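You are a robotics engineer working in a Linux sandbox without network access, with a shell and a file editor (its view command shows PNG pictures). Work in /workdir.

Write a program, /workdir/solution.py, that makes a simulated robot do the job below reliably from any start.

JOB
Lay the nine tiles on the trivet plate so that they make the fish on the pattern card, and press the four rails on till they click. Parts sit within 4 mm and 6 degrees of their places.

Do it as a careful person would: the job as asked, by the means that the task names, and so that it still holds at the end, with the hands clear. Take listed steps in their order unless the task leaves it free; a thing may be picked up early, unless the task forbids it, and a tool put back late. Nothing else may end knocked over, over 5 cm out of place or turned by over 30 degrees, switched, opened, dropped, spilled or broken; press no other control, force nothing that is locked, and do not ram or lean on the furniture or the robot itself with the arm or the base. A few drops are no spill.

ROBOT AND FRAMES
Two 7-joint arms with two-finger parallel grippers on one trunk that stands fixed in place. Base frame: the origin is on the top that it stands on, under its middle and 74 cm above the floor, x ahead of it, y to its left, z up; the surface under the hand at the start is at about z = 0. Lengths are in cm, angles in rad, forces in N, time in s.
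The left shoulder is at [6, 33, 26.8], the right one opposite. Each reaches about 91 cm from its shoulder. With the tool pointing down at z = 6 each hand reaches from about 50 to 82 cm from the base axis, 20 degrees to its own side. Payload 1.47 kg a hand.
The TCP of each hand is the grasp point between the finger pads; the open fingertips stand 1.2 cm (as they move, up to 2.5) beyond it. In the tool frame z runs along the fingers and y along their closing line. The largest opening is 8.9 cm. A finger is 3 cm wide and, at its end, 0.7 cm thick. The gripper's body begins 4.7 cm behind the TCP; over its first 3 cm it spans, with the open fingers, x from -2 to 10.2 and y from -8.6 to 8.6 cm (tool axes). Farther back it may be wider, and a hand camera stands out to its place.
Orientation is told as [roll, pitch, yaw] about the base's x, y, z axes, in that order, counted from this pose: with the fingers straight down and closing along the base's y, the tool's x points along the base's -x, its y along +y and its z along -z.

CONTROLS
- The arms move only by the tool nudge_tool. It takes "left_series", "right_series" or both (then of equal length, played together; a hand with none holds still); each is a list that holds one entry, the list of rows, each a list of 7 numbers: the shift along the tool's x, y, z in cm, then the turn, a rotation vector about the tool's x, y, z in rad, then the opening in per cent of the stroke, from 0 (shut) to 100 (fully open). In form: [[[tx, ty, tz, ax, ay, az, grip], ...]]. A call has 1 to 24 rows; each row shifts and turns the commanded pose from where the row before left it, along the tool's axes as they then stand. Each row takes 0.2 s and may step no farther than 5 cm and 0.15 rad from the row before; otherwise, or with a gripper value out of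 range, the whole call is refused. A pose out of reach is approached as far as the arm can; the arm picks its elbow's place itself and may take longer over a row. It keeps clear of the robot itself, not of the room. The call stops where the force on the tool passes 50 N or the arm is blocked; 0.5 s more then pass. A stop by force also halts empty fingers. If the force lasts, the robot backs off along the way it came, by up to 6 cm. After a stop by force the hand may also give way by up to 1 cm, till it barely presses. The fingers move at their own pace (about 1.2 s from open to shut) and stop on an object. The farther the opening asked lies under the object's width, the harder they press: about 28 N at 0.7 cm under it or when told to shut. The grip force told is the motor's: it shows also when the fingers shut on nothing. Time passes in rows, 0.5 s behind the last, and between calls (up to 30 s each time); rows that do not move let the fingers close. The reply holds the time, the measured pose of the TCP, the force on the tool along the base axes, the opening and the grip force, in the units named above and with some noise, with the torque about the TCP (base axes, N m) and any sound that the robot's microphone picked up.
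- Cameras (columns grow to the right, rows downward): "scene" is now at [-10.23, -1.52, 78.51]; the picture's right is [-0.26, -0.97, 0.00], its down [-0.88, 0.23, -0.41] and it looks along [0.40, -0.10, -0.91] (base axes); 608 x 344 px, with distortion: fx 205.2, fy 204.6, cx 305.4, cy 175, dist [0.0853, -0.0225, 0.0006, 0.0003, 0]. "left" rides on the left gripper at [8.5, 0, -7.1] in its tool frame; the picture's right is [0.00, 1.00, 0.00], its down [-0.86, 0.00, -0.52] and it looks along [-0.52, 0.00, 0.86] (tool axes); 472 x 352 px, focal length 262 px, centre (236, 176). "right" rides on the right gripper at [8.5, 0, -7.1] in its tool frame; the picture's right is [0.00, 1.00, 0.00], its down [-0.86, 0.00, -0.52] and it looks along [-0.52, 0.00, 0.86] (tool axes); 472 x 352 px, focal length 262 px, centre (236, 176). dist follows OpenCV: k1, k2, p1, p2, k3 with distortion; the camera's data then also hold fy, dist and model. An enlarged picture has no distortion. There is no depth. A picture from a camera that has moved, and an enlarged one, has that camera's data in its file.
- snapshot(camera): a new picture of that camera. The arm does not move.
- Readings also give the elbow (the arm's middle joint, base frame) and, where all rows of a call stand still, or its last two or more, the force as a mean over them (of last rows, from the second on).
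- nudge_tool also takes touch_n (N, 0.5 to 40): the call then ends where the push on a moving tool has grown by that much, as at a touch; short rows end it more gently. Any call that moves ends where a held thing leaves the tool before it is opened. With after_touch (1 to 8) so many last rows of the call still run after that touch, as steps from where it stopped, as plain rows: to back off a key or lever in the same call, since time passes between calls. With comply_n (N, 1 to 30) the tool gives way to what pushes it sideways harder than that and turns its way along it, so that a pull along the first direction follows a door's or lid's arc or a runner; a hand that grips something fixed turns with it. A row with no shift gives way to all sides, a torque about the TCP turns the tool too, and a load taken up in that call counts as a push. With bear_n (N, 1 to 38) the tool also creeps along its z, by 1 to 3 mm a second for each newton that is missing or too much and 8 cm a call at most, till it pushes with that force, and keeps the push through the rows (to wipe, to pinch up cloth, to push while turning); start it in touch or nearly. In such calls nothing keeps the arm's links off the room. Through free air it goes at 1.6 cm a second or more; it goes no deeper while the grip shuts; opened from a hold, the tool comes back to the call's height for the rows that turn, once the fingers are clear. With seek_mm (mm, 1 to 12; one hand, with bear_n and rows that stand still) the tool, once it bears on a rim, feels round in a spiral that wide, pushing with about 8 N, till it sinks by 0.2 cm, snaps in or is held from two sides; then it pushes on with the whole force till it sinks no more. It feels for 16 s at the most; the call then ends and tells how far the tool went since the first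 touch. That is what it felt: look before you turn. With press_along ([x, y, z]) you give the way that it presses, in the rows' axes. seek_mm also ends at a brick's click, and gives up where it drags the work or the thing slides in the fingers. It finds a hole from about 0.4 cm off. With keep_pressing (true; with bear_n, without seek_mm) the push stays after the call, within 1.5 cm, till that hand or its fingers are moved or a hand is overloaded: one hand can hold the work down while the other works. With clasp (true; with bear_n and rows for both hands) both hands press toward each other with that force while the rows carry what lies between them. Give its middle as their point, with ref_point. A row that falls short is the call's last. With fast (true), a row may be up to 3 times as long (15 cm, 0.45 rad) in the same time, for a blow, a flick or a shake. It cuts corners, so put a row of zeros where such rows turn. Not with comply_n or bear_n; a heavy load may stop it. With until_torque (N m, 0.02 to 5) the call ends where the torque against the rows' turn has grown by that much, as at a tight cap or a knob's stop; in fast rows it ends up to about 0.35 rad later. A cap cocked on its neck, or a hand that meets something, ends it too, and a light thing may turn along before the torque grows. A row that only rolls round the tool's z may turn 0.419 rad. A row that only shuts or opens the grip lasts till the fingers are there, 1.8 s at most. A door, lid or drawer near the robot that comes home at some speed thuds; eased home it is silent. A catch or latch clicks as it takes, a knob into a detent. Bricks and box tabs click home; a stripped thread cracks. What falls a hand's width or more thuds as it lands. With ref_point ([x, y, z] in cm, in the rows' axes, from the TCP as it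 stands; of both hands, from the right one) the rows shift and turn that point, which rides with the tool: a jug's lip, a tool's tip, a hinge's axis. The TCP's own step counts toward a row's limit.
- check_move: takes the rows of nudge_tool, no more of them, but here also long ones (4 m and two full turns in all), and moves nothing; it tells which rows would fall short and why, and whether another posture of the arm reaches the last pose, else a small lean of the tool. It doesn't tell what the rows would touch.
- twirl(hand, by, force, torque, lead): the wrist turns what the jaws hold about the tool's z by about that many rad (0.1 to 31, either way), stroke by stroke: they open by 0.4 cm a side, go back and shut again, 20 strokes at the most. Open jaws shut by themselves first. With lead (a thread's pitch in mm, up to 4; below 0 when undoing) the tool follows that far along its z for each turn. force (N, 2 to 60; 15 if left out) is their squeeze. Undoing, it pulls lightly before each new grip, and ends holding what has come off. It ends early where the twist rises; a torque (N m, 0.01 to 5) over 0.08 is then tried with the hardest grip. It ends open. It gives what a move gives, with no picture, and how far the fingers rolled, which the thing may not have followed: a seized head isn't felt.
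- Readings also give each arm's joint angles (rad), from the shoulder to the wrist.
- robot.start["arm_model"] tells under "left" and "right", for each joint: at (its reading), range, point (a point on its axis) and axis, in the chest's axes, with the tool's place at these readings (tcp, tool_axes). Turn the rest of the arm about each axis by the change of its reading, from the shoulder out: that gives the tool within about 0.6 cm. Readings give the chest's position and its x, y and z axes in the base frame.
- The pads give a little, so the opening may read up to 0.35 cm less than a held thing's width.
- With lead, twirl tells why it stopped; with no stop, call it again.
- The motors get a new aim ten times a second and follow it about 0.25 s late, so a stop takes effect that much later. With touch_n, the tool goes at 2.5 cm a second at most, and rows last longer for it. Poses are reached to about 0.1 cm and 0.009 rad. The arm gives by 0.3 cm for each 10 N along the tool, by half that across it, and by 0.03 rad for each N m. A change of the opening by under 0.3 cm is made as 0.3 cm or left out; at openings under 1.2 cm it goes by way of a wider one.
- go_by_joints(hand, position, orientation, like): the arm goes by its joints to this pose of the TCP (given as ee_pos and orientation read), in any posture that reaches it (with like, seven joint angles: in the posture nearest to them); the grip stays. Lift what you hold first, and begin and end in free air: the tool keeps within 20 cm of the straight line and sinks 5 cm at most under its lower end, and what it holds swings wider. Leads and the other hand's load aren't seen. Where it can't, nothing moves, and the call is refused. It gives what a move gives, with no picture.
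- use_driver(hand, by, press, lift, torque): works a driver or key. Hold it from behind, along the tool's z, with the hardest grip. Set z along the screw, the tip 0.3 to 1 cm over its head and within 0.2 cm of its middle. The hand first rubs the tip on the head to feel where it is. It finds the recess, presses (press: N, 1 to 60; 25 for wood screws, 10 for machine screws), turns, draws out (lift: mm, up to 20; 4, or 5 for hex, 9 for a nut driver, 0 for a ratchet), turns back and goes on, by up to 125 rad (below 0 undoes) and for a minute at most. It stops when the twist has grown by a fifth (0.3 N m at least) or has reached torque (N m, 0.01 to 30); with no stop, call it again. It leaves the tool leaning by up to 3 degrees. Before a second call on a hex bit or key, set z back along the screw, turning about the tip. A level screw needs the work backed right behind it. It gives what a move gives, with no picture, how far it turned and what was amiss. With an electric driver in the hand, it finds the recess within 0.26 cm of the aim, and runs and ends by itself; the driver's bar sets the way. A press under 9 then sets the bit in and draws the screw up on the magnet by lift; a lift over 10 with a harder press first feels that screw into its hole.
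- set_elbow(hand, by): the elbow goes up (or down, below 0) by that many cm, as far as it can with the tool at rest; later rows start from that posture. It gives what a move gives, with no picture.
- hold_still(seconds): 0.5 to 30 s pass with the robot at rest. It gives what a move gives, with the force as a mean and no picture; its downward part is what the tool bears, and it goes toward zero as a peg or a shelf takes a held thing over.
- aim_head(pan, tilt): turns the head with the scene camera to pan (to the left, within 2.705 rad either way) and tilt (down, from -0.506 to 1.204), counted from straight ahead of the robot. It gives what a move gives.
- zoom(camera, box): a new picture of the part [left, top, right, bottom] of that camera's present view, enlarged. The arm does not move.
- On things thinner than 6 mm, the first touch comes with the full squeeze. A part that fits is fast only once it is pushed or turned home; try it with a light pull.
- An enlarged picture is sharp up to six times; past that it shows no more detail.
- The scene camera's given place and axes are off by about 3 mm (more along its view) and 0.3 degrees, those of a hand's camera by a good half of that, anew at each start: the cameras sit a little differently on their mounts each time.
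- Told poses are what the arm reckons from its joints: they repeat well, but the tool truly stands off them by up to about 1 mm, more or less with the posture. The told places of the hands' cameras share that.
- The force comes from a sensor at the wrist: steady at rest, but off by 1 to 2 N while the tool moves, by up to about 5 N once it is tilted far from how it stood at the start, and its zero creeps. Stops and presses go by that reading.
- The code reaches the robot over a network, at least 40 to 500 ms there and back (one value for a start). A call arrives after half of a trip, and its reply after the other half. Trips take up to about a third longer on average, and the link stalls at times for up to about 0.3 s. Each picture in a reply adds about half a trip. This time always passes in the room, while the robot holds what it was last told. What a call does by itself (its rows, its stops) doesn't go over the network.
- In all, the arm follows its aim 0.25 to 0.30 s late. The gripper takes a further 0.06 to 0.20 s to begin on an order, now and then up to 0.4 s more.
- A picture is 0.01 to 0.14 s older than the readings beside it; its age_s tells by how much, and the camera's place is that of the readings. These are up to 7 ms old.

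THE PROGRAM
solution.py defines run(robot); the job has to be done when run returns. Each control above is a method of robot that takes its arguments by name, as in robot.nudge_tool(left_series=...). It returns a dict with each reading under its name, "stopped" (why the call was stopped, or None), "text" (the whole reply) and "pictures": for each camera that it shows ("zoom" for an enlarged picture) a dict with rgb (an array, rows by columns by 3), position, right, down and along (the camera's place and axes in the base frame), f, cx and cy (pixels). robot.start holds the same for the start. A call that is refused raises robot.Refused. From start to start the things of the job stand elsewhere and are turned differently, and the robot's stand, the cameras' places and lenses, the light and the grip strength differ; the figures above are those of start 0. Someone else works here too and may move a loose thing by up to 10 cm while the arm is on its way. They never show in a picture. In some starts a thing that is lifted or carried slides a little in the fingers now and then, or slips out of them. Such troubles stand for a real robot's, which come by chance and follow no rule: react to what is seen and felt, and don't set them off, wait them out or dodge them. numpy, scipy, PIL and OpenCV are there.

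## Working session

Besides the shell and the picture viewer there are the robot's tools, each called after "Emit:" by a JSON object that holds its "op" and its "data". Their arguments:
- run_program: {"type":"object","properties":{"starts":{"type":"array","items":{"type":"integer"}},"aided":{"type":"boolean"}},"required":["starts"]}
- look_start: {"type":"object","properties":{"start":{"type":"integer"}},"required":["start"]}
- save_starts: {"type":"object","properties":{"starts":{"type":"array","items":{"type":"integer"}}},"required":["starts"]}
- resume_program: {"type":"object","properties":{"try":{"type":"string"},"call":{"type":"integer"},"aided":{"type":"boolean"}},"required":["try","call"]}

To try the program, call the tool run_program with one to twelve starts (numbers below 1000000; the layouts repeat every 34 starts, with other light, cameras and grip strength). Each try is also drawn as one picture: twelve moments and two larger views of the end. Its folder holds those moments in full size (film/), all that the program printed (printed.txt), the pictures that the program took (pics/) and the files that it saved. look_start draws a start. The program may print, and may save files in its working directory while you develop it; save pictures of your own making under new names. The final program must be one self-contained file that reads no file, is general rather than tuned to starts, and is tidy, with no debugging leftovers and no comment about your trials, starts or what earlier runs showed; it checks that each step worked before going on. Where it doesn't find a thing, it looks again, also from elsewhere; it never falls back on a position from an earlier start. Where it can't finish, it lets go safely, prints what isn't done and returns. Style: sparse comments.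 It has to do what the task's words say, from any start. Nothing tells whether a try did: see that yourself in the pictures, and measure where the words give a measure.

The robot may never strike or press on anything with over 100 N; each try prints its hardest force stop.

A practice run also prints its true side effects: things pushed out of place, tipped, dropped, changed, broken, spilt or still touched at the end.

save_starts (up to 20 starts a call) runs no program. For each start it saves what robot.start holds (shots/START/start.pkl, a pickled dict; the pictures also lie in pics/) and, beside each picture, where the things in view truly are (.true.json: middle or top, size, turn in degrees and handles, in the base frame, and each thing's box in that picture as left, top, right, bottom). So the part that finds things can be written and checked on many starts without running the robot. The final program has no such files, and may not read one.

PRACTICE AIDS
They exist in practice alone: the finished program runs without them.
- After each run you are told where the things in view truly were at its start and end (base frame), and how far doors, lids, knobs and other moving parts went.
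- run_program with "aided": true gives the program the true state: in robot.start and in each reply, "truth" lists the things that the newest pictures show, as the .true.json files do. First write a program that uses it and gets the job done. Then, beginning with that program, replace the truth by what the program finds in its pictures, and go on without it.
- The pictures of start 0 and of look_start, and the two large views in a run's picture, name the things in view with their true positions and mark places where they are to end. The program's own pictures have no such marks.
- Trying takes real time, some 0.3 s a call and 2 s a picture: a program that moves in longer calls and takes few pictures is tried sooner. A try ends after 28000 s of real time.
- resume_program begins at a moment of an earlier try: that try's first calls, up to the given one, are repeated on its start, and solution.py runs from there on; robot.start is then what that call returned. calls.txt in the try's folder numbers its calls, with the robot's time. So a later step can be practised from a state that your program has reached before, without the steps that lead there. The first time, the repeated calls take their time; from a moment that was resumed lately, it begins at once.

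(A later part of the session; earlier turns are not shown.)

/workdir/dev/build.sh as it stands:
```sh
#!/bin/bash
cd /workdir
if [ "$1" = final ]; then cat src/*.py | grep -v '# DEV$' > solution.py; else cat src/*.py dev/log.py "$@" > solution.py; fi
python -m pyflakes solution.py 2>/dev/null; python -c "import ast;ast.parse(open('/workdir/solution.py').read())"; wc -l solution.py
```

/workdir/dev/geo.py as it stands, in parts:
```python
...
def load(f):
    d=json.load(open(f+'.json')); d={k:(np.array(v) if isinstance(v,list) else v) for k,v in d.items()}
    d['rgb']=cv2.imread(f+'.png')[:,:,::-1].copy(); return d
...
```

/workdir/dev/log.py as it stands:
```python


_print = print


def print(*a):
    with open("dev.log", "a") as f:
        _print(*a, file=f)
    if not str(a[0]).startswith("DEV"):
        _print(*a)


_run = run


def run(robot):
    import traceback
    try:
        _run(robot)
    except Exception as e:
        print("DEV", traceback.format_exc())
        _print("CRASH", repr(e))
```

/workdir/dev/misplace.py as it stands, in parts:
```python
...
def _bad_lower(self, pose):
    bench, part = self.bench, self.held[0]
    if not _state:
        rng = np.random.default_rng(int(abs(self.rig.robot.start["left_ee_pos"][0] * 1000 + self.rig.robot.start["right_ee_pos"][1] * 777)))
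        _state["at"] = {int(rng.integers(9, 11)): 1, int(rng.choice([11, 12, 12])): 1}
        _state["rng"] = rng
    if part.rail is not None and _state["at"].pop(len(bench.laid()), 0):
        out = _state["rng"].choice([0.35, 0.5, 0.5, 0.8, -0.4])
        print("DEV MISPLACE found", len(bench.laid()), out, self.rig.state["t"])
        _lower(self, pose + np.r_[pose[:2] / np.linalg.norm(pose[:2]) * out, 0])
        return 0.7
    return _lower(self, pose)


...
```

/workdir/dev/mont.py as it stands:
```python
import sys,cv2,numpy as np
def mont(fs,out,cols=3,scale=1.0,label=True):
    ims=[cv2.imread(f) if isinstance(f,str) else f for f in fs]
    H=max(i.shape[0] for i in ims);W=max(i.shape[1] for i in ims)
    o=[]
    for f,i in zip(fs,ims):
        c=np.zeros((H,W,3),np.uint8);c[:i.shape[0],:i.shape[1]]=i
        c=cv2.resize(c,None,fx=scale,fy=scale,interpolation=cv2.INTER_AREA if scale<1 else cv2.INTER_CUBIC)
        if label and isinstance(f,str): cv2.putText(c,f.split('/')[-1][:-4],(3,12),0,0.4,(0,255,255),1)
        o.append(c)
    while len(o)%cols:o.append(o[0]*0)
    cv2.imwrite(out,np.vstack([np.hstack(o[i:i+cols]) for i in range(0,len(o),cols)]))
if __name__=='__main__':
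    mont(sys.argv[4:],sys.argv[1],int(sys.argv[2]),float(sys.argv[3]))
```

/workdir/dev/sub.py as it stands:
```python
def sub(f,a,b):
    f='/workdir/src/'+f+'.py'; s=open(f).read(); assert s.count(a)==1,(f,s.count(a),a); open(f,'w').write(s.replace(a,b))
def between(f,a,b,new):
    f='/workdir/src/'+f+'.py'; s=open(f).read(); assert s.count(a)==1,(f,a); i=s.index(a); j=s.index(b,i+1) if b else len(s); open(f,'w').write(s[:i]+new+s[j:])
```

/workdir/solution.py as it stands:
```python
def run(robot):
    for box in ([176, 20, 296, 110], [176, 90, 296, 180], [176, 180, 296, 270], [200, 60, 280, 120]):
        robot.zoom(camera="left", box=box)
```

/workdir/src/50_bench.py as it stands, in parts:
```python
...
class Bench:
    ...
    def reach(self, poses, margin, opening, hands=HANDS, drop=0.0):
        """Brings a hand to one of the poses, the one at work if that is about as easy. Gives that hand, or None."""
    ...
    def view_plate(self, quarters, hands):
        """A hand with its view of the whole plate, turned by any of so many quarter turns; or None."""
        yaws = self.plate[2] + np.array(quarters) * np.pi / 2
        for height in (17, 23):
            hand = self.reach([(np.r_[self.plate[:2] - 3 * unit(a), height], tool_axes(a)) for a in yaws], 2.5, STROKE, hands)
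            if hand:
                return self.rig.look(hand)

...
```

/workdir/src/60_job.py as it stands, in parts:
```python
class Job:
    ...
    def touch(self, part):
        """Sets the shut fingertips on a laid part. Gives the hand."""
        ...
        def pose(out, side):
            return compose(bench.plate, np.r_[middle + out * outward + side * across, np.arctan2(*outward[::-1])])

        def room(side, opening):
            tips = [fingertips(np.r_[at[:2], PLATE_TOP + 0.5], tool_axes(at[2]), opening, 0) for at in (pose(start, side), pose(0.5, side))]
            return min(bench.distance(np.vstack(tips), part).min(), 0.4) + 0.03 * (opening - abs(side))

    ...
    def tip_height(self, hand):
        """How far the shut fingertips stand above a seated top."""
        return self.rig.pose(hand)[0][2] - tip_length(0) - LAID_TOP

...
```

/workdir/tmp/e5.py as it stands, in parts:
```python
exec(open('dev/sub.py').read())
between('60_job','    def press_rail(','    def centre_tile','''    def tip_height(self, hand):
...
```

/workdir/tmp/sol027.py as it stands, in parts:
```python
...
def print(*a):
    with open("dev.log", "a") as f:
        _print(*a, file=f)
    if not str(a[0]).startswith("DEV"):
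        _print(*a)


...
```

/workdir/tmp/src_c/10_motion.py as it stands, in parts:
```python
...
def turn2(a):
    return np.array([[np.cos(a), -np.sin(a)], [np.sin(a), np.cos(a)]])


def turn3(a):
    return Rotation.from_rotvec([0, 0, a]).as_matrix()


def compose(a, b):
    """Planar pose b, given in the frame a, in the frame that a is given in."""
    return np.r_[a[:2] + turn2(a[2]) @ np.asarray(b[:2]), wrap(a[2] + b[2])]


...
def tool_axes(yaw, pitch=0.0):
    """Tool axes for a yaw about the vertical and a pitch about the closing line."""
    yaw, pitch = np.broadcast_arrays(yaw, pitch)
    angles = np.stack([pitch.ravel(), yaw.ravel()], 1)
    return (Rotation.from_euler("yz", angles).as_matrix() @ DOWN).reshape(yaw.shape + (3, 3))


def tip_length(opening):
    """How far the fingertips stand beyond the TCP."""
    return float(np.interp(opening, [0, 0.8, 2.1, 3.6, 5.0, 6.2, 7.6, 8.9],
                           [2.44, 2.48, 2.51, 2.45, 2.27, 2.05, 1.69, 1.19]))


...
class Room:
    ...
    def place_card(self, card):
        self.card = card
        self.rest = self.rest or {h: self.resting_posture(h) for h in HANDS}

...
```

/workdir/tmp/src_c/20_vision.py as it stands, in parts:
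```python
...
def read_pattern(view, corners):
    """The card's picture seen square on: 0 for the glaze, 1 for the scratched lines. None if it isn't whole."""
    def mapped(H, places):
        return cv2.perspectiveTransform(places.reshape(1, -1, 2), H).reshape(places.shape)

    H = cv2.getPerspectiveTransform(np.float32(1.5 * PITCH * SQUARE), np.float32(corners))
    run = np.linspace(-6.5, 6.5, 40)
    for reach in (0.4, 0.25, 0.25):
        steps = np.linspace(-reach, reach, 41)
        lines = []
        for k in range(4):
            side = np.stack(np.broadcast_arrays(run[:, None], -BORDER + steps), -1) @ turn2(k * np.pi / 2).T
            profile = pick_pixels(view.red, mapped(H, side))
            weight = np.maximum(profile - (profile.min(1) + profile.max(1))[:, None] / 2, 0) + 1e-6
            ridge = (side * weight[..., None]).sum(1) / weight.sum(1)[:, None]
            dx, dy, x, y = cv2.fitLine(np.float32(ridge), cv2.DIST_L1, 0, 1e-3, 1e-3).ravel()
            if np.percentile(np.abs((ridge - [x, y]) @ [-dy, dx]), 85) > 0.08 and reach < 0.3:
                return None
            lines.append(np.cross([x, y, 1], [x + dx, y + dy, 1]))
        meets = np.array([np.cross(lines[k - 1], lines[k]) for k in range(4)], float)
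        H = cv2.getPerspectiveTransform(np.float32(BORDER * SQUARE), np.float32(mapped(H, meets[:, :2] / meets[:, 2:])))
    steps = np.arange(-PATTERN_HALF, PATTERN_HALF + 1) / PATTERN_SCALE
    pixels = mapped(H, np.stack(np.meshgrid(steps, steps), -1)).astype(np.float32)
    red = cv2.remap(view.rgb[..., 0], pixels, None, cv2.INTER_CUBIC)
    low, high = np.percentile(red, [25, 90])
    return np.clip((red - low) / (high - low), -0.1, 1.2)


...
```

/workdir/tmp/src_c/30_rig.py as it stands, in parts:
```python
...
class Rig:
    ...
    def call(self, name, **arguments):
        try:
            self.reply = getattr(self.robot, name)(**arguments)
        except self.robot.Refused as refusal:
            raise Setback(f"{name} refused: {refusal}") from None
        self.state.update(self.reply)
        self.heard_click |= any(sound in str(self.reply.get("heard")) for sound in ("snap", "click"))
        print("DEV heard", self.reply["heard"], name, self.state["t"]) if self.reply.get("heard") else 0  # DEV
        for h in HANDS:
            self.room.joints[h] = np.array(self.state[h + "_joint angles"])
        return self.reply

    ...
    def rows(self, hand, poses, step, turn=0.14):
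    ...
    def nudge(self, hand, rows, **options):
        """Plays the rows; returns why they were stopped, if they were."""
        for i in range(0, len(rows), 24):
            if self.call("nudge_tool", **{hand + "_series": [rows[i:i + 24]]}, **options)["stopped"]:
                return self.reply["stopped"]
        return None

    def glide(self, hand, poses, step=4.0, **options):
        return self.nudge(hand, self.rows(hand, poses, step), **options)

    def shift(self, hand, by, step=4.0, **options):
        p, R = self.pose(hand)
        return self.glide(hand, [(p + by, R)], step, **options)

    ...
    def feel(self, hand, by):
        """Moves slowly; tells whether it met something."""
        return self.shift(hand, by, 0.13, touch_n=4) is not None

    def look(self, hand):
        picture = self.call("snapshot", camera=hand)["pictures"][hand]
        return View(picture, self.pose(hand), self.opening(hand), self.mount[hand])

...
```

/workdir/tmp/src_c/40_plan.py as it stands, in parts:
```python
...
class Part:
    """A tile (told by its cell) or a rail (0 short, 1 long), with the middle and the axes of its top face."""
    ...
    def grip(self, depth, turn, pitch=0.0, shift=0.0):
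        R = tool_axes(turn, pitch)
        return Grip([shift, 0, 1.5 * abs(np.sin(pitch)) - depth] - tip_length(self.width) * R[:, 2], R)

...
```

View /workdir/tmp/m.png

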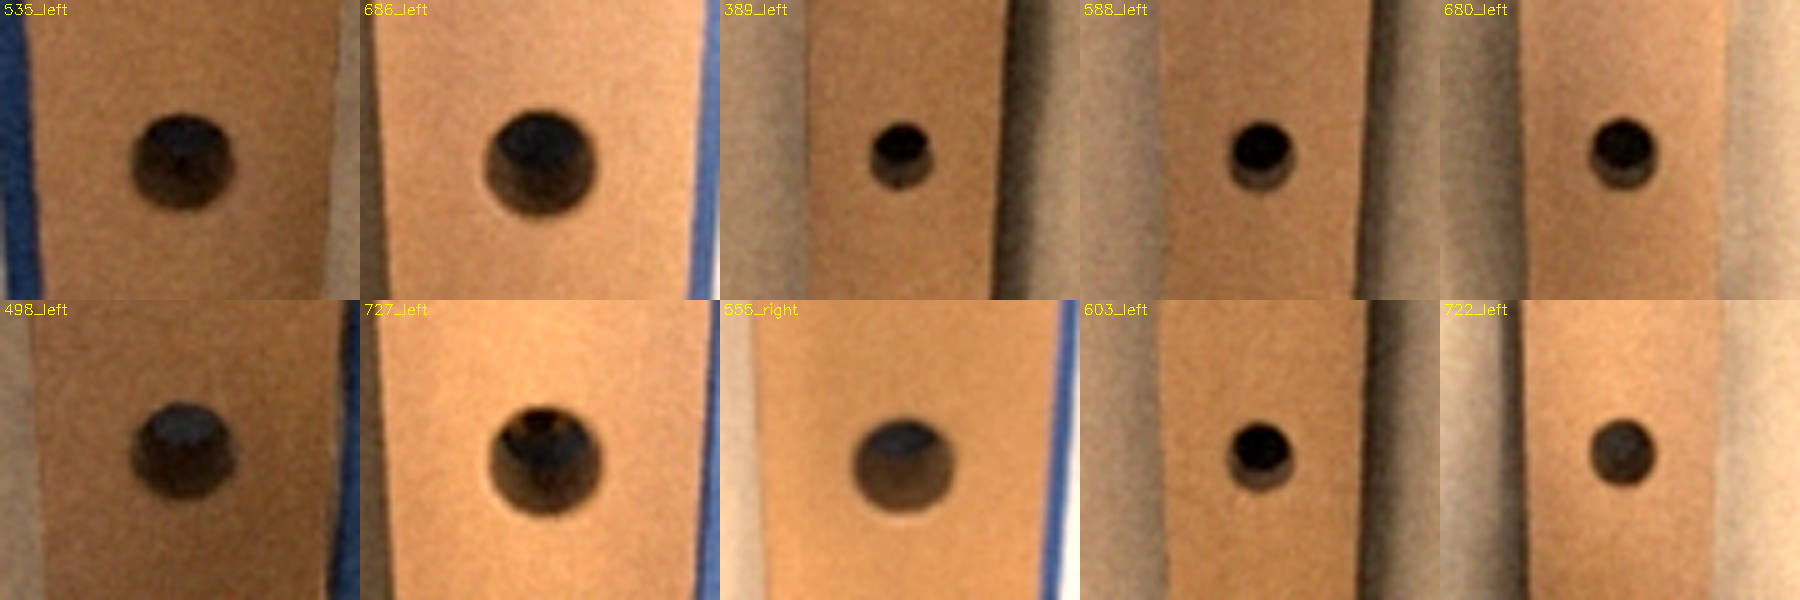

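```bash
cd /workdir && cat dev/rocktest.py; grep -hA7 "MISPLACE" runs/04[01]*/dev.log | grep -E "MISPLACE|BARE|found|plan|rocked 0.15" | cut -c1-90 | sed 's/DEV //; s/  */ /g' | tr '\n' '|' | sed 's/MISPLACE/\nMIS/g'; echo; grep -n "mount" runs/041_start77/dev.log runs/041_start113/dev.log
```

```text
def _run(robot):
    import pickle
    if "arm_model" not in robot.start:
        robot.start["arm_model"] = pickle.load(open("/workdir/shots/112/start.pkl", "rb"))["arm_model"]
    job = Job(robot)
    b = job.bench
    is112 = robot.start["right_ee_pos"][2] < 15
    b.room.place_card(np.array([64.5, -24.1, -1.48] if is112 else [65.3, 17.3, -1.553]))
    b.plate, b.plate_known = np.array([34.013, -20.054, -1.569] if is112 else [37.152, 24.152, -1.624]), True
    hand = "right" if is112 else "left"
    b.working, b.calibrated = {hand}, {hand}
    job.rig.grip[hand] = 30
    q = compose(b.plate, SEATS[2][1])
    part = Part(np.r_[q[:2], LAID_TOP], turn3(q[2]), rail=1)
    part.seat = SEATS[2][1]
    b.parts.append(part)
    job.rig.call("hold_still", seconds=8)
    _print("go")
    job.press_rail(part)
    _print(part.clicked)
    _print(open("dev.log").read())

MIS found 9 0.8 471.9|BARE a short rail [-8.75 0. 1.57079633]|found a short rail [33.4 -7.2 2.2] [0. 0.] ON EDGE|plan a short rail [33.4 -7.2 2.2] None t 485.2|
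MIS found 11 0.5 660.8|BARE a long rail [ 0. -8.75 0. ]|plan a long rail [ 29.9 -24.1 1.2] ('left', 0.9, 7.7, 0) t 671.5|
MIS found 10 -0.4 716.6|rocked 0.15 0.09 1.12 [-2.4, 0.7, 5.0] None|
MIS found 12 0.5 908.4|BARE a long rail [0. 8.75 3.14159265]|plan a long rail [29.2 -3.3 3. ] None t 920.1|
MIS found 9 0.5 576.8|BARE a short rail [-8.75 0. 1.57079633]|plan a short rail [35.3 5.7 1.2] ('right', 1.5, 4.2, 0) t 585.2|
MIS found 12 0.5 887.4|BARE a long rail [0. 8.75 0. ]|found a long rail [37. 21.7 3.1] [0. 0.] ON EDGE|plan a long rail [37. 21.7 3.1] None t 916.0|
MIS found 9 0.5 595.7|BARE a short rail [-8.75 0. 1.57079633]|plan a short rail [37.7 0.4 1.2] None t 605.5|
MIS found 12 0.8 994.4|BARE a long rail [0. 8.75 3.14159265]|plan a long rail [ 35.8 -14.5 4.1] None t 1005.0|
MIS found 9 -0.4 474.3|rocked 0.15 0.15 1.15 [-1.1, 2.3, 6.6] None|
MIS found 11 0.8 727.3|BARE a long rail [ 0. -8.75 3.14159265]|found a long rail [ 53.1 -17.9 2.2] [0. 0.] ON EDGE|plan a long rail [ 53.1 -17.9 2.2] None t 739.7|
MIS found 10 0.5 523.8|BARE a short rail [8.75 0. 4.71238898]|plan a short rail [ 34.2 -33.8 1.2] ('right', 9.5, 1.1, 0) t 533.1|
MIS found 11 0.35 658.5|BARE a long rail [ 0. -8.75 3.14159265]|plan a long rail [ 21.6 -22.4 1.2] ('left', 5.3, 2.4, 0) t 666.8|
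MIS found 10 -0.4 559.6|rocked 0.15 0.07 1.12 [-2.3, 0.8, 6.0] None|
MIS found 12 0.5 946.8|BARE a long rail [0. 8.75 0. ]|plan a long rail [29.2 -3. 3. ] None t 957.1|
MIS found 9 0.5 420.4|BARE a short rail [-8.75 0. 4.71238898]|
MIS found 12 0.5 828.9|BARE a long rail [0. 8.75 0. ]|found a long rail [36.9 21.7 3.1] [0. 0.] ON EDGE|plan a long rail [36.9 21.7 3.1] None t 858.0|
MIS found 9 0.5 510.0|BARE a short rail [-8.75 0. 1.57079633]|plan a short rail [37.8 36.1 1.2] ('left', 7.7, 1.6, 0) t 518.5|
MIS found 12 0.35 797.2|BARE a long rail [0. 8.75 0. ]|plan a long rail [47.5 23.7 3. ] None t 805.9|
MIS found 9 0.5 618.1|BARE a short rail [-8.75 0. 1.57079633]|plan a short rail [36.8 -0.7 2.1] None t 628.1|
MIS found 12 0.8 1077.7|BARE a long rail [0. 8.75 3.14159265]|plan a long rail [ 36. -15.1 3. ] None t 1087.8|
MIS found 9 -0.4 437.5|rocked 0.15 0.12 1.15 [-1.0, 2.3, 7.1] None|
MIS found 11 0.8 732.5|BARE a long rail [ 0. -8.75 3.14159265]|found a long rail [ 53.2 -18.1 2.2] [0. 0.] ON EDGE|plan a long rail [ 53.2 -18.1 2.2] None t 746.3|
MIS found 10 0.5 535.0|BARE a short rail [8.75 0. 4.71238898]|found a short rail [44.3 25.1 1.2] [0. 0.] |plan a short rail [44.3 25.1 1.2] None t 564.0|
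MIS found 11 -0.4 809.5|rocked 0.15 0.16 0.13 [0.2, 0.3, 0.0] None|
MIS found 9 0.5 525.5|BARE a short rail [-8.75 0. 1.57079633]|found a short rail [33.6 -7.7 2.3] [0. 0.] ON EDGE|plan a short rail [33.6 -7.7 2.3] None t 540.5|
MIS found 12 0.5 753.1|BARE a long rail [0. 8.75 0. ]|found a long rail [48.3 -9.9 3.1] [0. 0.] ON EDGE|plan a long rail [48.3 -9.9 3.1] None t 781.1|
MIS found 10 0.35 979.2|BARE a short rail [8.75 0. 1.57079633]|plan a short rail [36.5 12. 1.2] ('right', 5.2, 2.4, 0) t 990.5|
MIS found 12 0.35 1254.8|BARE a long rail [0. 8.75 3.14159265]|found a long rail [47.4 23.6 3.1] [0. 0.] ON EDGE|plan a long rail [47.4 23.6 3.1] None t 1270.5|
runs/041_start77/dev.log:3:DEV mount left 4 [ 0.0895  0.1254  0.0033 -0.0014 -0.0033 -0.0005] [ 40.119 -16.11   -0.927]
runs/041_start77/dev.log:13:DEV mount right 4 [ 8.050e-02 -1.890e-02  1.647e-01  1.500e-03 -0.000e+00  1.000e-04] [ 39.991 -16.156  -0.923]
runs/041_start113/dev.log:3:DEV mount left 4 [ 0.2073  0.0743 -0.1228  0.0006 -0.001  -0.0003] [ 29.618 -13.758   0.037]
runs/041_start113/dev.log:12:DEV mount right 4 [ 0.0831  0.0013  0.1282 -0.0007 -0.0021 -0.    ] [ 29.664 -13.642   0.038]
```

```bash
cd /workdir && cat > tmp/e.py <<'EOF'
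exec(open('dev/sub.py').read())
sub('30_rig','''        for h in HANDS:
            self.room.joints[h] = np.array(self.state[h + "_joint angles"])
''','''        print("DEV STOPPED", name, self.state["t"], self.reply["stopped"][:120], [f.name for f in __import__("traceback").extract_stack()[-7:-1]]) if self.reply.get("stopped") and "as was asked" not in self.reply["stopped"] and "left the tool" not in self.reply["stopped"] else 0  # DEV
        for h in HANDS:
            self.room.joints[h] = np.array(self.state[h + "_joint angles"])
''')
EOF
python tmp/e.py
cat > dev/lifttest.py <<'EOF'


def _run(robot):
    import pickle
    if "arm_model" not in robot.start:
        robot.start["arm_model"] = pickle.load(open("/workdir/shots/9/start.pkl", "rb"))["arm_model"]
    job = Job(robot)
    rig, bench = job.rig, job.bench
    bench.room.place_card(np.array([63.1, -2.5, np.radians(-44)]))
    bench.plate, bench.plate_known = np.array([40.0, -16.16, -0.923]), True
    bench.working, bench.calibrated = {"right"}, {"right"}
    rig.grip["right"] = 0
    q = compose(bench.plate, SEATS[0][1])
    part = Part(np.r_[q[:2], LAID_TOP], turn3(q[2]), rail=0)
    part.seat = SEATS[0][1]
    bench.parts.append(part)
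    outward = np.r_[turn2(bench.plate[2]) @ part.seat[:2] / PIN_LINE, 0]
    for force in (2, 3, 5):
        begin = np.r_[bench.plate[:2], PLATE_TOP + 0.2 + tip_length(2.8)] + (PLATE_HALF + FINGER_HALF + 0.4) * outward
        yaw = np.arctan2(outward[1], outward[0])
        hand = bench.reach([(begin + 4.5 * UP, tool_axes(yaw + turn)) for turn in (0, np.pi)], 0.7, 2.8, drop=4.5)
        R = rig.pose(hand)[1]
        rig.glide(hand, [(begin + 1.4 * UP, R)])
        rig.feel(hand, -1.4 * UP)
        along = (R.T @ -outward).tolist()
        def show(s):
            _print(s, ((rig.pose(hand)[0] - begin) @ np.array([outward, UP]).T).round(2), (np.array(rig.state[hand + "_contact_force"]) @ np.array([outward, UP]).T).round(1), rig.reply["stopped"])
        show("down")
        rig.nudge(hand, [[0, 0, 0, 0, 0, 0, rig.grip[hand]]] * 8, bear_n=force, press_along=along)
        show("bear")
        rig.look(hand)
        for k in range(3):
            rig.nudge(hand, rig.rows(hand, [(rig.pose(hand)[0] + 0.6 * UP, R)], 0.1), bear_n=force, press_along=along)
            show("up")
            rig.look(hand)
        rig.shift(hand, 0.5 * outward + 0.5 * UP)
        rig.shift(hand, 4 * UP)
        hand = job.touch(part)
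        _print(force, "height", job.tip_height(hand))
        high = job.tip_height(hand) > 0.7
        rig.shift(hand, 3 * UP)
        if high:
            break
    bench.view_plate(range(4), HANDS)
EOF
dev/build.sh dev/lifttest.py; python - <<'EOF'
import pickle,numpy as np,glob
for s in (9,10,16):
    m=pickle.load(open(f'/workdir/shots/{s}/start.pkl','rb'))['arm_model']['right'];print(np.array(m['point'])[0],m['at'])
EOF
ls shots
```

```text
2270 solution.py
[  6. -33.   0.] [-1.03044, -0.60423, 0.45675, 2.40576, 0.26302, 1.29957, 2.42339]
[  6. -33.   0.] [-0.96325, -0.42586, 0.28065, 2.09527, 0.11537, 1.4577, 2.42164]
[  6. -33.   0.] [0.7662, 0.0644, 0.08552, 1.68215, -0.00506, 1.39522, -2.28935]
0
1
10
11
111
112
12
13
14
15
16
17
18
19
2
20
21
22
23
24
25
26
27
28
29
3
30
31
32
33
4
5
6
7
8
9
```

Emit:
{"op": "save_starts", "data": {"starts": [77,113]}}

```text
shots/77: start.pkl, pics/000_scene.true.json, pics/000_right.true.json, pics/000_left.true.json
shots/113: start.pkl, pics/000_scene.true.json, pics/000_right.true.json, pics/000_left.true.json
```

```bash
cd /workdir && sed -i 's#shots/9/#shots/77/#' dev/lifttest.py && dev/build.sh dev/lifttest.py
```

```text
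2270 solution.py
```

Emit:
{"op": "resume_program", "data": {"try": "041_start77", "call": 344}}

```text
start 77: the program ran to its end; ended at 709 s after 64 calls; force stops 1, the hardest at 50 N; side effects: none; picture: runs/045_start77/film.png
truly, at the start (base frame, cm): trivet plate middle [41.5, -15.1, 1.0], turned -53.0 degrees; sgraffito tile middle [42.4, -51.8, 0.6], turned 33.0 degrees; sgraffito tile middle [11.0, -4.9, 0.6], turned 177.0 degrees; sgraffito tile middle [25.1, -5.9, 0.6], turned -62.0 degrees; sgraffito tile middle [54.5, -40.9, 0.6], turned 174.0 degrees; sgraffito tile middle [21.4, -20.0, 0.6], turned -48.0 degrees; sgraffito tile middle [59.6, -21.5, 0.6], turned 11.0 degrees; sgraffito tile middle [33.5, -38.5, 0.6], turned -12.0 degrees; sgraffito tile middle [9.5, 7.6, 0.6], turned 112.0 degrees; sgraffito tile middle [22.7, -34.9, 0.6], turned 117.0 degrees; long rail middle [23.5, 7.4, 0.6], turned -46.0 degrees; short rail middle [27.6, 12.4, 0.6], turned -124.0 degrees; long rail middle [49.0, -34.7, 0.6], turned -126.0 degrees; short rail middle [63.7, -38.5, 0.6], turned 37.0 degrees; pattern card middle [63.1, -2.5, 13.3], turned -44.0 degrees
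truly, at the end (base frame, cm): trivet plate middle [41.6, -15.1, 1.0], turned -53.0 degrees; sgraffito tile middle [41.2, -9.2, 1.5], turned -53.0 degrees; sgraffito tile middle [44.2, -13.2, 1.5], turned -53.0 degrees; sgraffito tile middle [47.3, -17.2, 1.5], turned -53.0 degrees; sgraffito tile middle [37.2, -12.2, 1.5], turned -53.0 degrees; sgraffito tile middle [40.2, -16.2, 1.5], turned -53.0 degrees; sgraffito tile middle [43.2, -20.2, 1.5], turned -53.0 degrees; sgraffito tile middle [33.1, -15.2, 1.5], turned -53.0 degrees; sgraffito tile middle [36.1, -19.2, 1.5], turned -53.0 degrees; sgraffito tile middle [39.2, -23.2, 1.5], turned -53.0 degrees; long rail middle [23.5, 7.4, 0.6], turned -46.0 degrees; short rail middle [34.8, -9.3, 1.5], turned 127.0 degrees; long rail middle [49.0, -34.7, 0.6], turned -126.0 degrees; short rail middle [63.7, -38.5, 0.6], turned 37.0 degrees; pattern card middle [63.1, -2.5, 13.3], turned -44.0 degrees
down [ 0.04 -0.  ] [-0.5  0.1] None
bear [-0.5  -0.02] [ 1.8 -0.6] None
up [-0.49  0.6 ] [ 1.9 -1. ] None
up [-0.63  1.24] [-0.5 -0.2] None
up [-1.2   1.81] [-0.4 -0.1] None
2 height -0.020000000000000462
down [-0.04 -0.06] [-0.7 -0.1] None
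bear [-0.52 -0.07] [3. 0.] None
up [-0.53  0.49] [ 3.7 -1.5] None
up [-0.57  1.16] [0.9 0. ] None
up [-1.04  1.76] [-0.6  0. ] None
3 height -0.009999999999999787
down [-0.   -0.02] [-0.5  0. ] None
bear [-0.53  0.01] [ 4.9 -0.4] None
up [-0.57  0.58] [ 3.8 -1.3] None
up [-0.65  1.18] [ 3.6 -1.5] None
up [-0.91  1.83] [-0.5  0. ] None
5 height 0.0
```

```bash
cd /workdir && cat runs/045_start77/dev.log | cut -c1-200; python dev/mont.py tmp/m.png 4 1.0 $(ls runs/045_start77/pics/*right.png | tail -13 | head -12)
```

```text
cat: runs/045_start77/dev.log: No such file or directory
```

View /workdir/tmp/m.png

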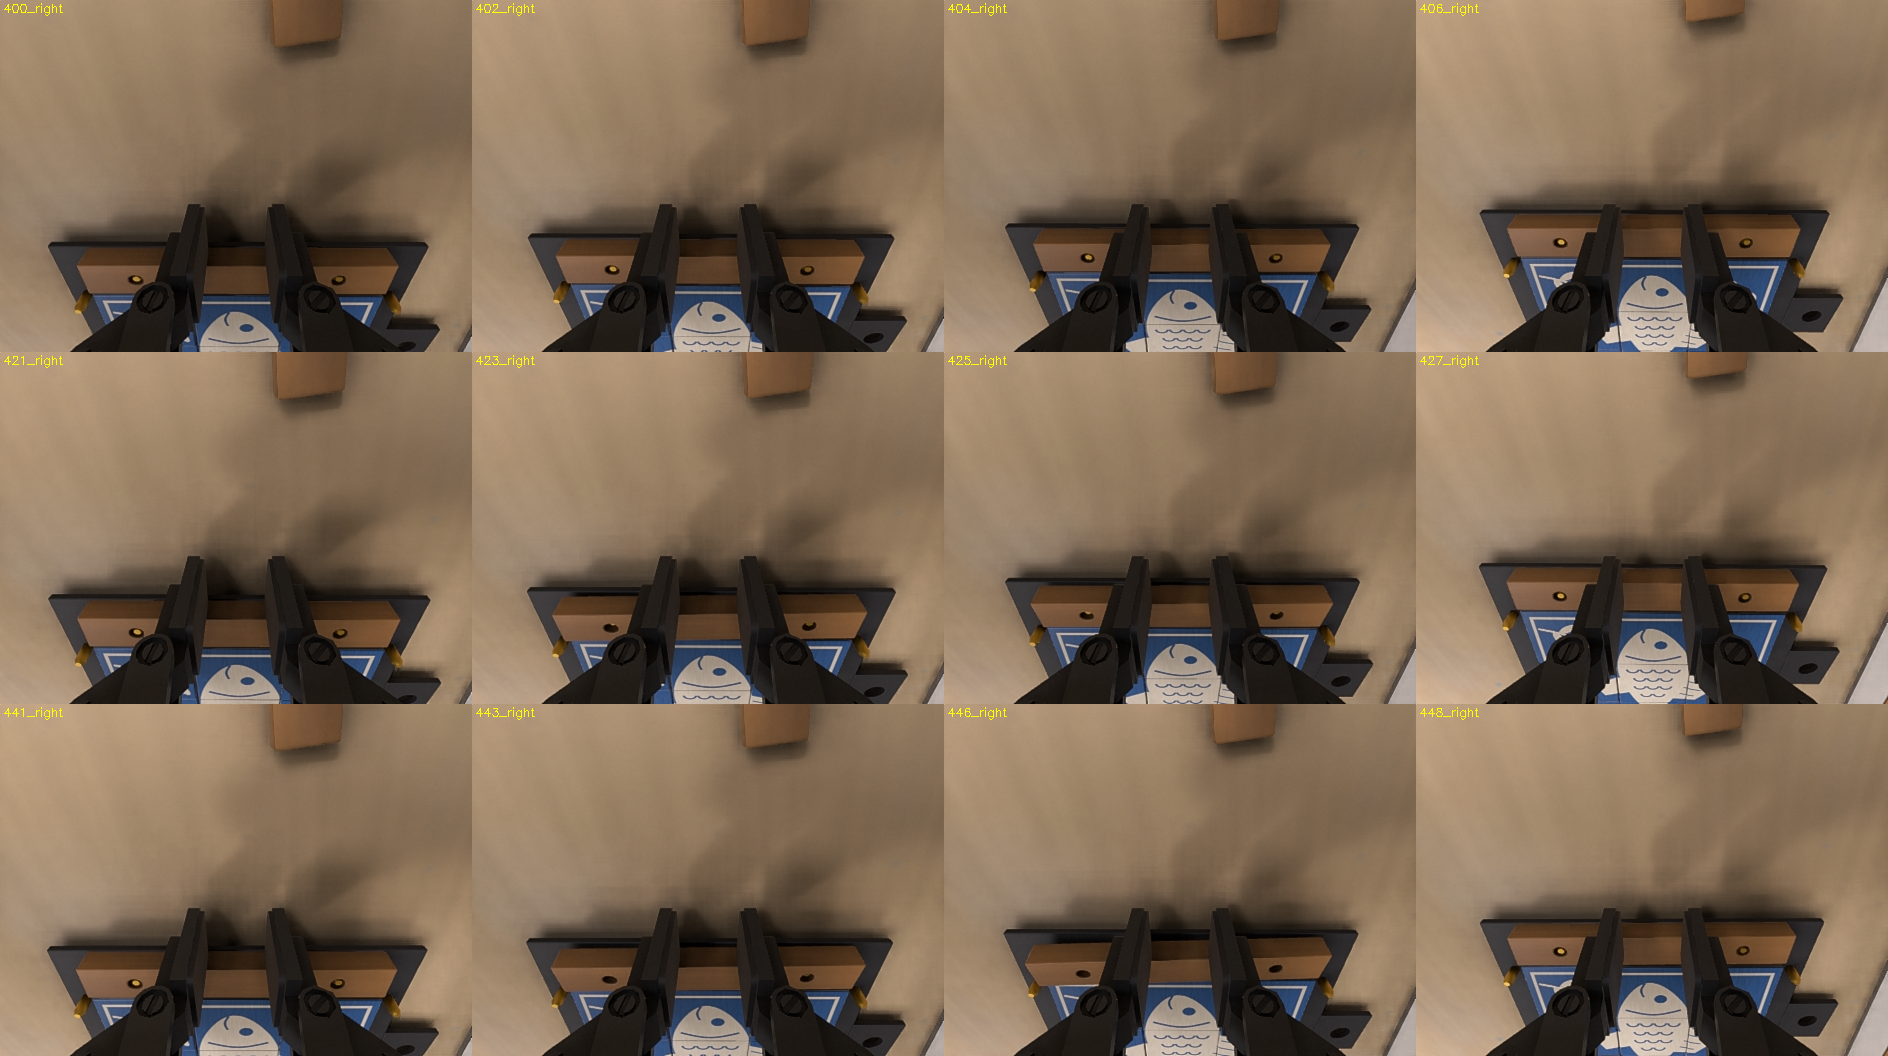

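```bash
cd /workdir && python - <<'EOF'
s=open('dev/lifttest.py').read()
i=s.index("    for force in (2, 3, 5):");j=s.index("        along = ")
s=s[:i]+'''    for force in (2, 3, 5):
        opening = 6.0
        yaw = np.arctan2(outward[1], outward[0])
        lean = Rotation.from_rotvec(0.22 * np.cross(UP, outward)).as_matrix()
        tip = np.r_[bench.plate[:2], PLATE_TOP + 0.35] + (PLATE_HALF + 0.4) * outward
        R = lean @ tool_axes(yaw + np.pi / 2)
        begin = tip - opening / 2 * lean @ outward - tip_length(opening) * R[:, 2]
        hand = bench.reach([(begin + 4.5 * UP, lean @ tool_axes(yaw + turn)) for turn in (-np.pi / 2, np.pi / 2)], 0.7, opening, drop=4.5)
        R = rig.pose(hand)[1]
        rig.glide(hand, [(begin + 1.4 * UP, R)])
        rig.feel(hand, -1.4 * UP)
'''+s[j:]
s=s.replace("rig.shift(hand, 0.5 * outward + 0.5 * UP)","rig.shift(hand, 0.5 * outward + 0.2 * UP)")
open('dev/lifttest.py','w').write(s)
EOF
dev/build.sh dev/lifttest.py
```

```text
2274 solution.py
```

Emit:
{"op": "resume_program", "data": {"try": "041_start77", "call": 344}}

```text
start 77: the program ran to its end; ended at 703 s after 64 calls; force stops 1, the hardest at 50 N; side effects: none; picture: runs/046_start77/film.png
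truly, at the start (base frame, cm): trivet plate middle [41.5, -15.1, 1.0], turned -53.0 degrees; sgraffito tile middle [42.4, -51.8, 0.6], turned 33.0 degrees; sgraffito tile middle [11.0, -4.9, 0.6], turned 177.0 degrees; sgraffito tile middle [25.1, -5.9, 0.6], turned -62.0 degrees; sgraffito tile middle [54.5, -40.9, 0.6], turned 174.0 degrees; sgraffito tile middle [21.4, -20.0, 0.6], turned -48.0 degrees; sgraffito tile middle [59.6, -21.5, 0.6], turned 11.0 degrees; sgraffito tile middle [33.5, -38.5, 0.6], turned -12.0 degrees; sgraffito tile middle [9.5, 7.6, 0.6], turned 112.0 degrees; sgraffito tile middle [22.7, -34.9, 0.6], turned 117.0 degrees; long rail middle [23.5, 7.4, 0.6], turned -46.0 degrees; short rail middle [27.6, 12.4, 0.6], turned -124.0 degrees; long rail middle [49.0, -34.7, 0.6], turned -126.0 degrees; short rail middle [63.7, -38.5, 0.6], turned 37.0 degrees; pattern card middle [63.1, -2.5, 13.3], turned -44.0 degrees
truly, at the end (base frame, cm): trivet plate middle [41.5, -15.1, 1.0], turned -53.0 degrees; sgraffito tile middle [41.2, -9.2, 1.5], turned -53.0 degrees; sgraffito tile middle [44.2, -13.2, 1.5], turned -53.0 degrees; sgraffito tile middle [47.2, -17.2, 1.5], turned -53.0 degrees; sgraffito tile middle [37.2, -12.2, 1.5], turned -53.0 degrees; sgraffito tile middle [40.2, -16.1, 1.5], turned -53.0 degrees; sgraffito tile middle [43.2, -20.1, 1.5], turned -53.0 degrees; sgraffito tile middle [33.0, -15.2, 1.5], turned -53.0 degrees; sgraffito tile middle [36.1, -19.1, 1.5], turned -53.0 degrees; sgraffito tile middle [39.2, -23.1, 1.5], turned -53.0 degrees; long rail middle [23.5, 7.4, 0.6], turned -46.0 degrees; short rail middle [34.8, -9.2, 1.5], turned 127.0 degrees; long rail middle [49.0, -34.7, 0.6], turned -126.0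 degrees; short rail middle [63.7, -38.5, 0.6], turned 37.0 degrees; pattern card middle [63.1, -2.5, 13.3], turned -44.0 degrees
down [0.05 0.04] [-0.6  0.1] None
bear [-0.63  0.08] [ 3.6 -0.9] None
up [-0.59  0.64] [ 2.  -0.9] None
up [-0.87  1.26] [-0.7 -0.3] None
up [-1.5   1.93] [-0.6 -0.3] None
2 height 0.009999999999999787
down [0.07 0.02] [-0.5  0. ] None
bear [-0.62  0.04] [ 3.9 -0.8] None
up [-0.6  0.6] [ 3.  -1.5] None
up [-0.72  1.19] [-0.6 -0.1] None
up [-1.59  1.85] [-0.6 -0.1] None
3 height 0.019999999999999574
down [0.   0.08] [-0.7  0.1] None
bear [-0.65  0.05] [ 4.6 -0.4] None
up [-0.63  0.52] [ 5.  -1.9] None
up [-0.84  1.21] [-0.4 -0.3] None
up [-2.26  1.88] [-0.5 -0.1] None
5 height -0.009999999999999787
```

```bash
cd /workdir && python dev/mont.py tmp/m.png 4 1.0 $(ls runs/046_start77/pics/*right.png | tail -13 | head -12)
```

```text
(no output)
```

View /workdir/tmp/m.png

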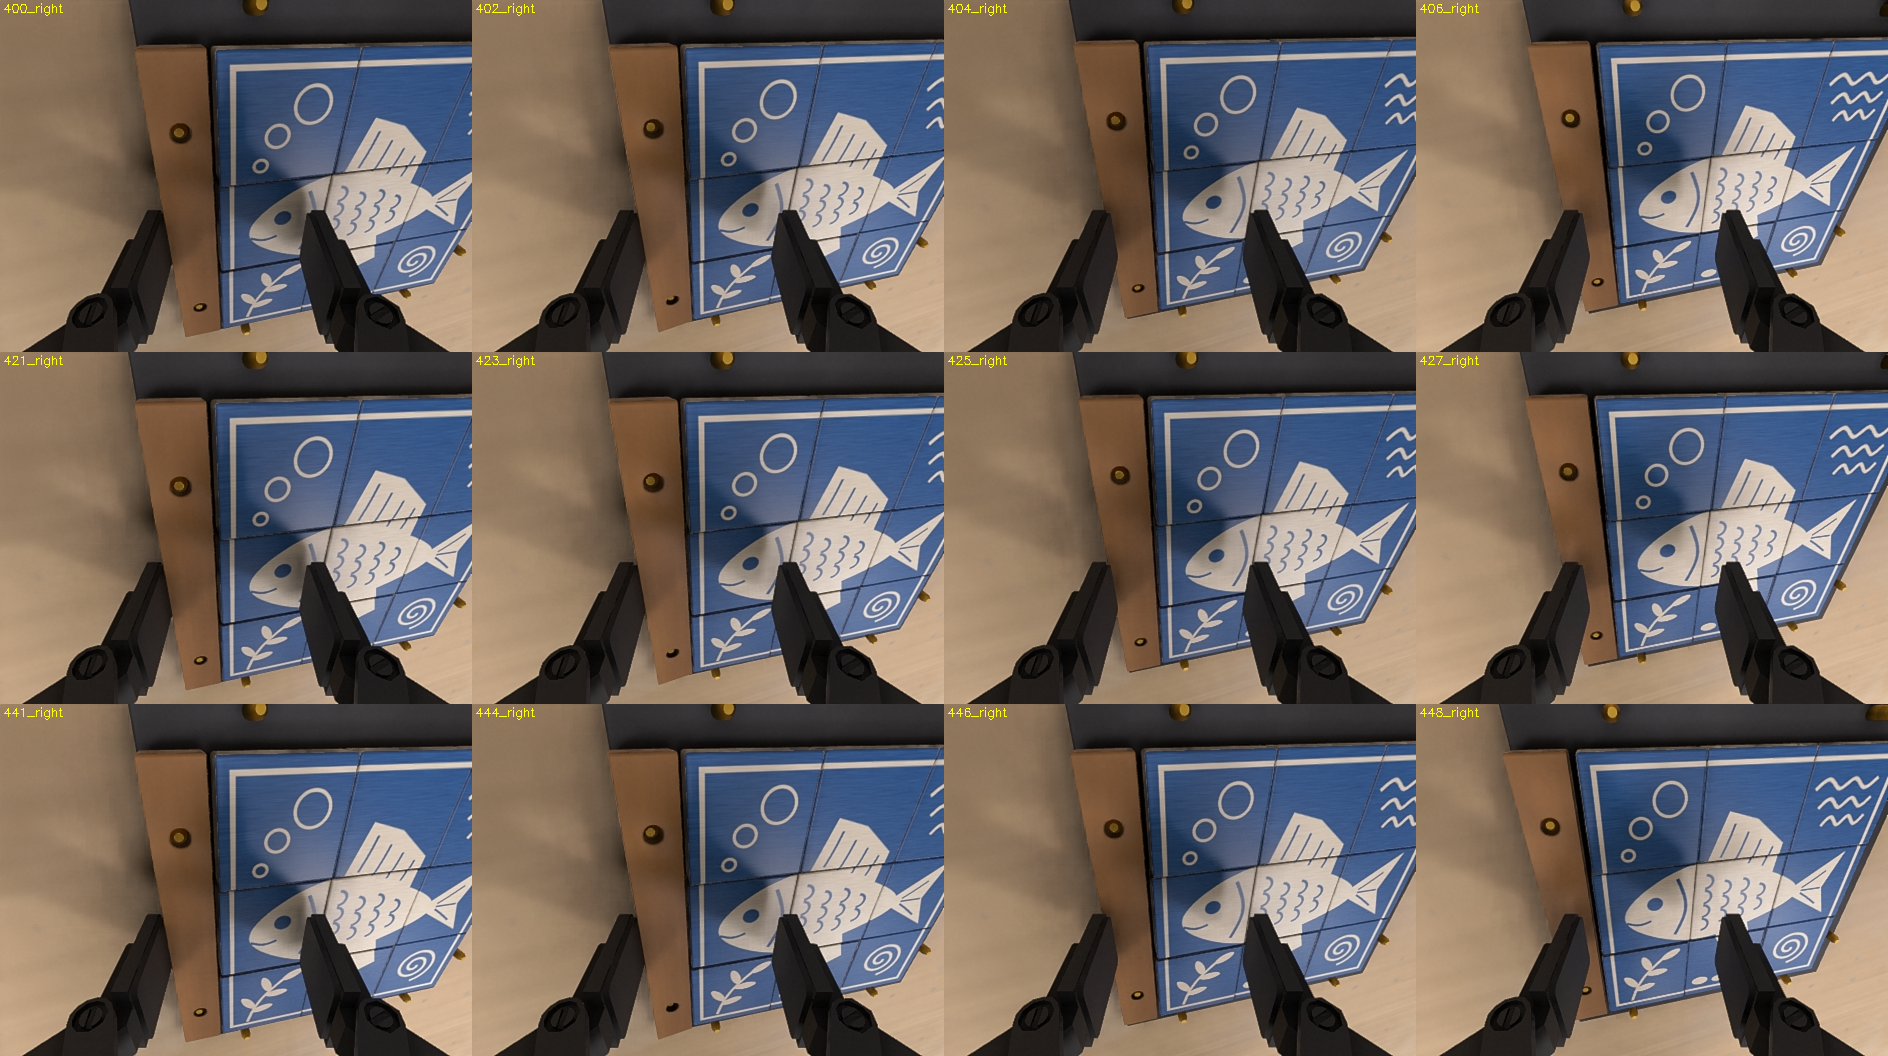

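```bash
cd /workdir && python - <<'EOF'
s=open('dev/lifttest.py').read()
i=s.index("    for force in (2, 3, 5):");j=s.index("        along = ")
s=s[:i]+'''    for force in (5, 7, 10):
        opening = 6.5
        begin = np.r_[bench.plate[:2], PLATE_TOP + 0.12 + tip_length(opening)] + (PLATE_HALF + FINGER_HALF + 0.4) * outward
        yaw = np.arctan2(outward[1], outward[0])
        hand = bench.reach([(begin + 4.5 * UP, tool_axes(yaw + turn)) for turn in (0, np.pi)], 0.7, opening, drop=4.5)
        R = rig.pose(hand)[1]
        rig.glide(hand, [(begin + 1.4 * UP, R)])
        rig.feel(hand, -1.4 * UP)
'''+s[j:]
s=s.replace("for k in range(3):","for k in range(4):").replace("0.6 * UP, R)], 0.1)","0.45 * UP, R)], 0.1)").replace("""        show("bear")
        rig.look(hand)""","""        show("bear")""")
open('dev/lifttest.py','w').write(s)
EOF
dev/build.sh dev/lifttest.py
```

```text
2270 solution.py
```

Emit:
{"op": "resume_program", "data": {"try": "041_start77", "call": 344}}

```text
start 77: the program ran to its end; ended at 714 s after 67 calls; force stops 1, the hardest at 50 N; side effects: none; picture: runs/047_start77/film.png
truly, at the start (base frame, cm): trivet plate middle [41.5, -15.1, 1.0], turned -53.0 degrees; sgraffito tile middle [42.4, -51.8, 0.6], turned 33.0 degrees; sgraffito tile middle [11.0, -4.9, 0.6], turned 177.0 degrees; sgraffito tile middle [25.1, -5.9, 0.6], turned -62.0 degrees; sgraffito tile middle [54.5, -40.9, 0.6], turned 174.0 degrees; sgraffito tile middle [21.4, -20.0, 0.6], turned -48.0 degrees; sgraffito tile middle [59.6, -21.5, 0.6], turned 11.0 degrees; sgraffito tile middle [33.5, -38.5, 0.6], turned -12.0 degrees; sgraffito tile middle [9.5, 7.6, 0.6], turned 112.0 degrees; sgraffito tile middle [22.7, -34.9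, 0.6], turned 117.0 degrees; long rail middle [23.5, 7.4, 0.6], turned -46.0 degrees; short rail middle [27.6, 12.4, 0.6], turned -124.0 degrees; long rail middle [49.0, -34.7, 0.6], turned -126.0 degrees; short rail middle [63.7, -38.5, 0.6], turned 37.0 degrees; pattern card middle [63.1, -2.5, 13.3], turned -44.0 degrees
truly, at the end (base frame, cm): trivet plate middle [42.0, -15.7, 1.0], turned -53.0 degrees; sgraffito tile middle [41.5, -9.8, 1.5], turned -52.0 degrees; sgraffito tile middle [44.6, -13.7, 1.5], turned -52.0 degrees; sgraffito tile middle [47.7, -17.7, 1.5], turned -52.0 degrees; sgraffito tile middle [37.6, -12.8, 1.5], turned -52.0 degrees; sgraffito tile middle [40.6, -16.8, 1.5], turned -52.0 degrees; sgraffito tile middle [43.7, -20.7, 1.5], turned -52.0 degrees; sgraffito tile middle [33.6, -15.9, 1.5], turned -52.0 degrees; sgraffito tile middle [36.7, -19.8, 1.5], turned -52.0 degrees; sgraffito tile middle [39.7, -23.8, 1.5], turned -52.0 degrees; long rail middle [23.5, 7.4, 0.6], turned -46.0 degrees; short rail middle [35.2, -9.9, 1.5], turned 127.0 degrees; long rail middle [49.0, -34.7, 0.6], turned -126.0 degrees; short rail middle [63.7, -38.5, 0.6], turned 37.0 degrees; pattern card middle [63.1, -2.5, 13.3], turned -44.0 degrees
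down [-0.04  0.09] [-0.5  0. ] None
bear [-0.5   0.01] [ 4.5 -0.3] None
up [-0.55  0.36] [ 6.3 -2.9] None
up [-0.57  0.87] [ 4.7 -2.2] None
up [-0.62  1.32] [ 3.  -1.8] None
up [-0.87  1.81] [-0.6 -0.4] None
5 height -0.020000000000000462
down [ 0.01 -0.07] [-0.7  0. ] None
bear [-0.58 -0.07] [ 7.1 -0.5] None
up [-0.6   0.25] [ 7.8 -1.7] None
up [-0.68  0.79] [ 5.5 -0.2] None
up [-0.76  1.19] [ 4.9 -2. ] None
up [-0.85  1.61] [ 6.  -2.5] None
7 height -0.020000000000000462
down [-0.   -0.07] [-0.4  0.2] None
bear [-0.84 -0.04] [10.7 -0.3] None
up [-1.01  0.24] [ 7.9 -3. ] None
up [-1.21  0.74] [ 7.7 -2.1] None
up [-1.32  1.15] [ 7.7 -2.4] None
up [-1.53  1.63] [ 7.7 -1.2] None
10 height -0.009999999999999787
```

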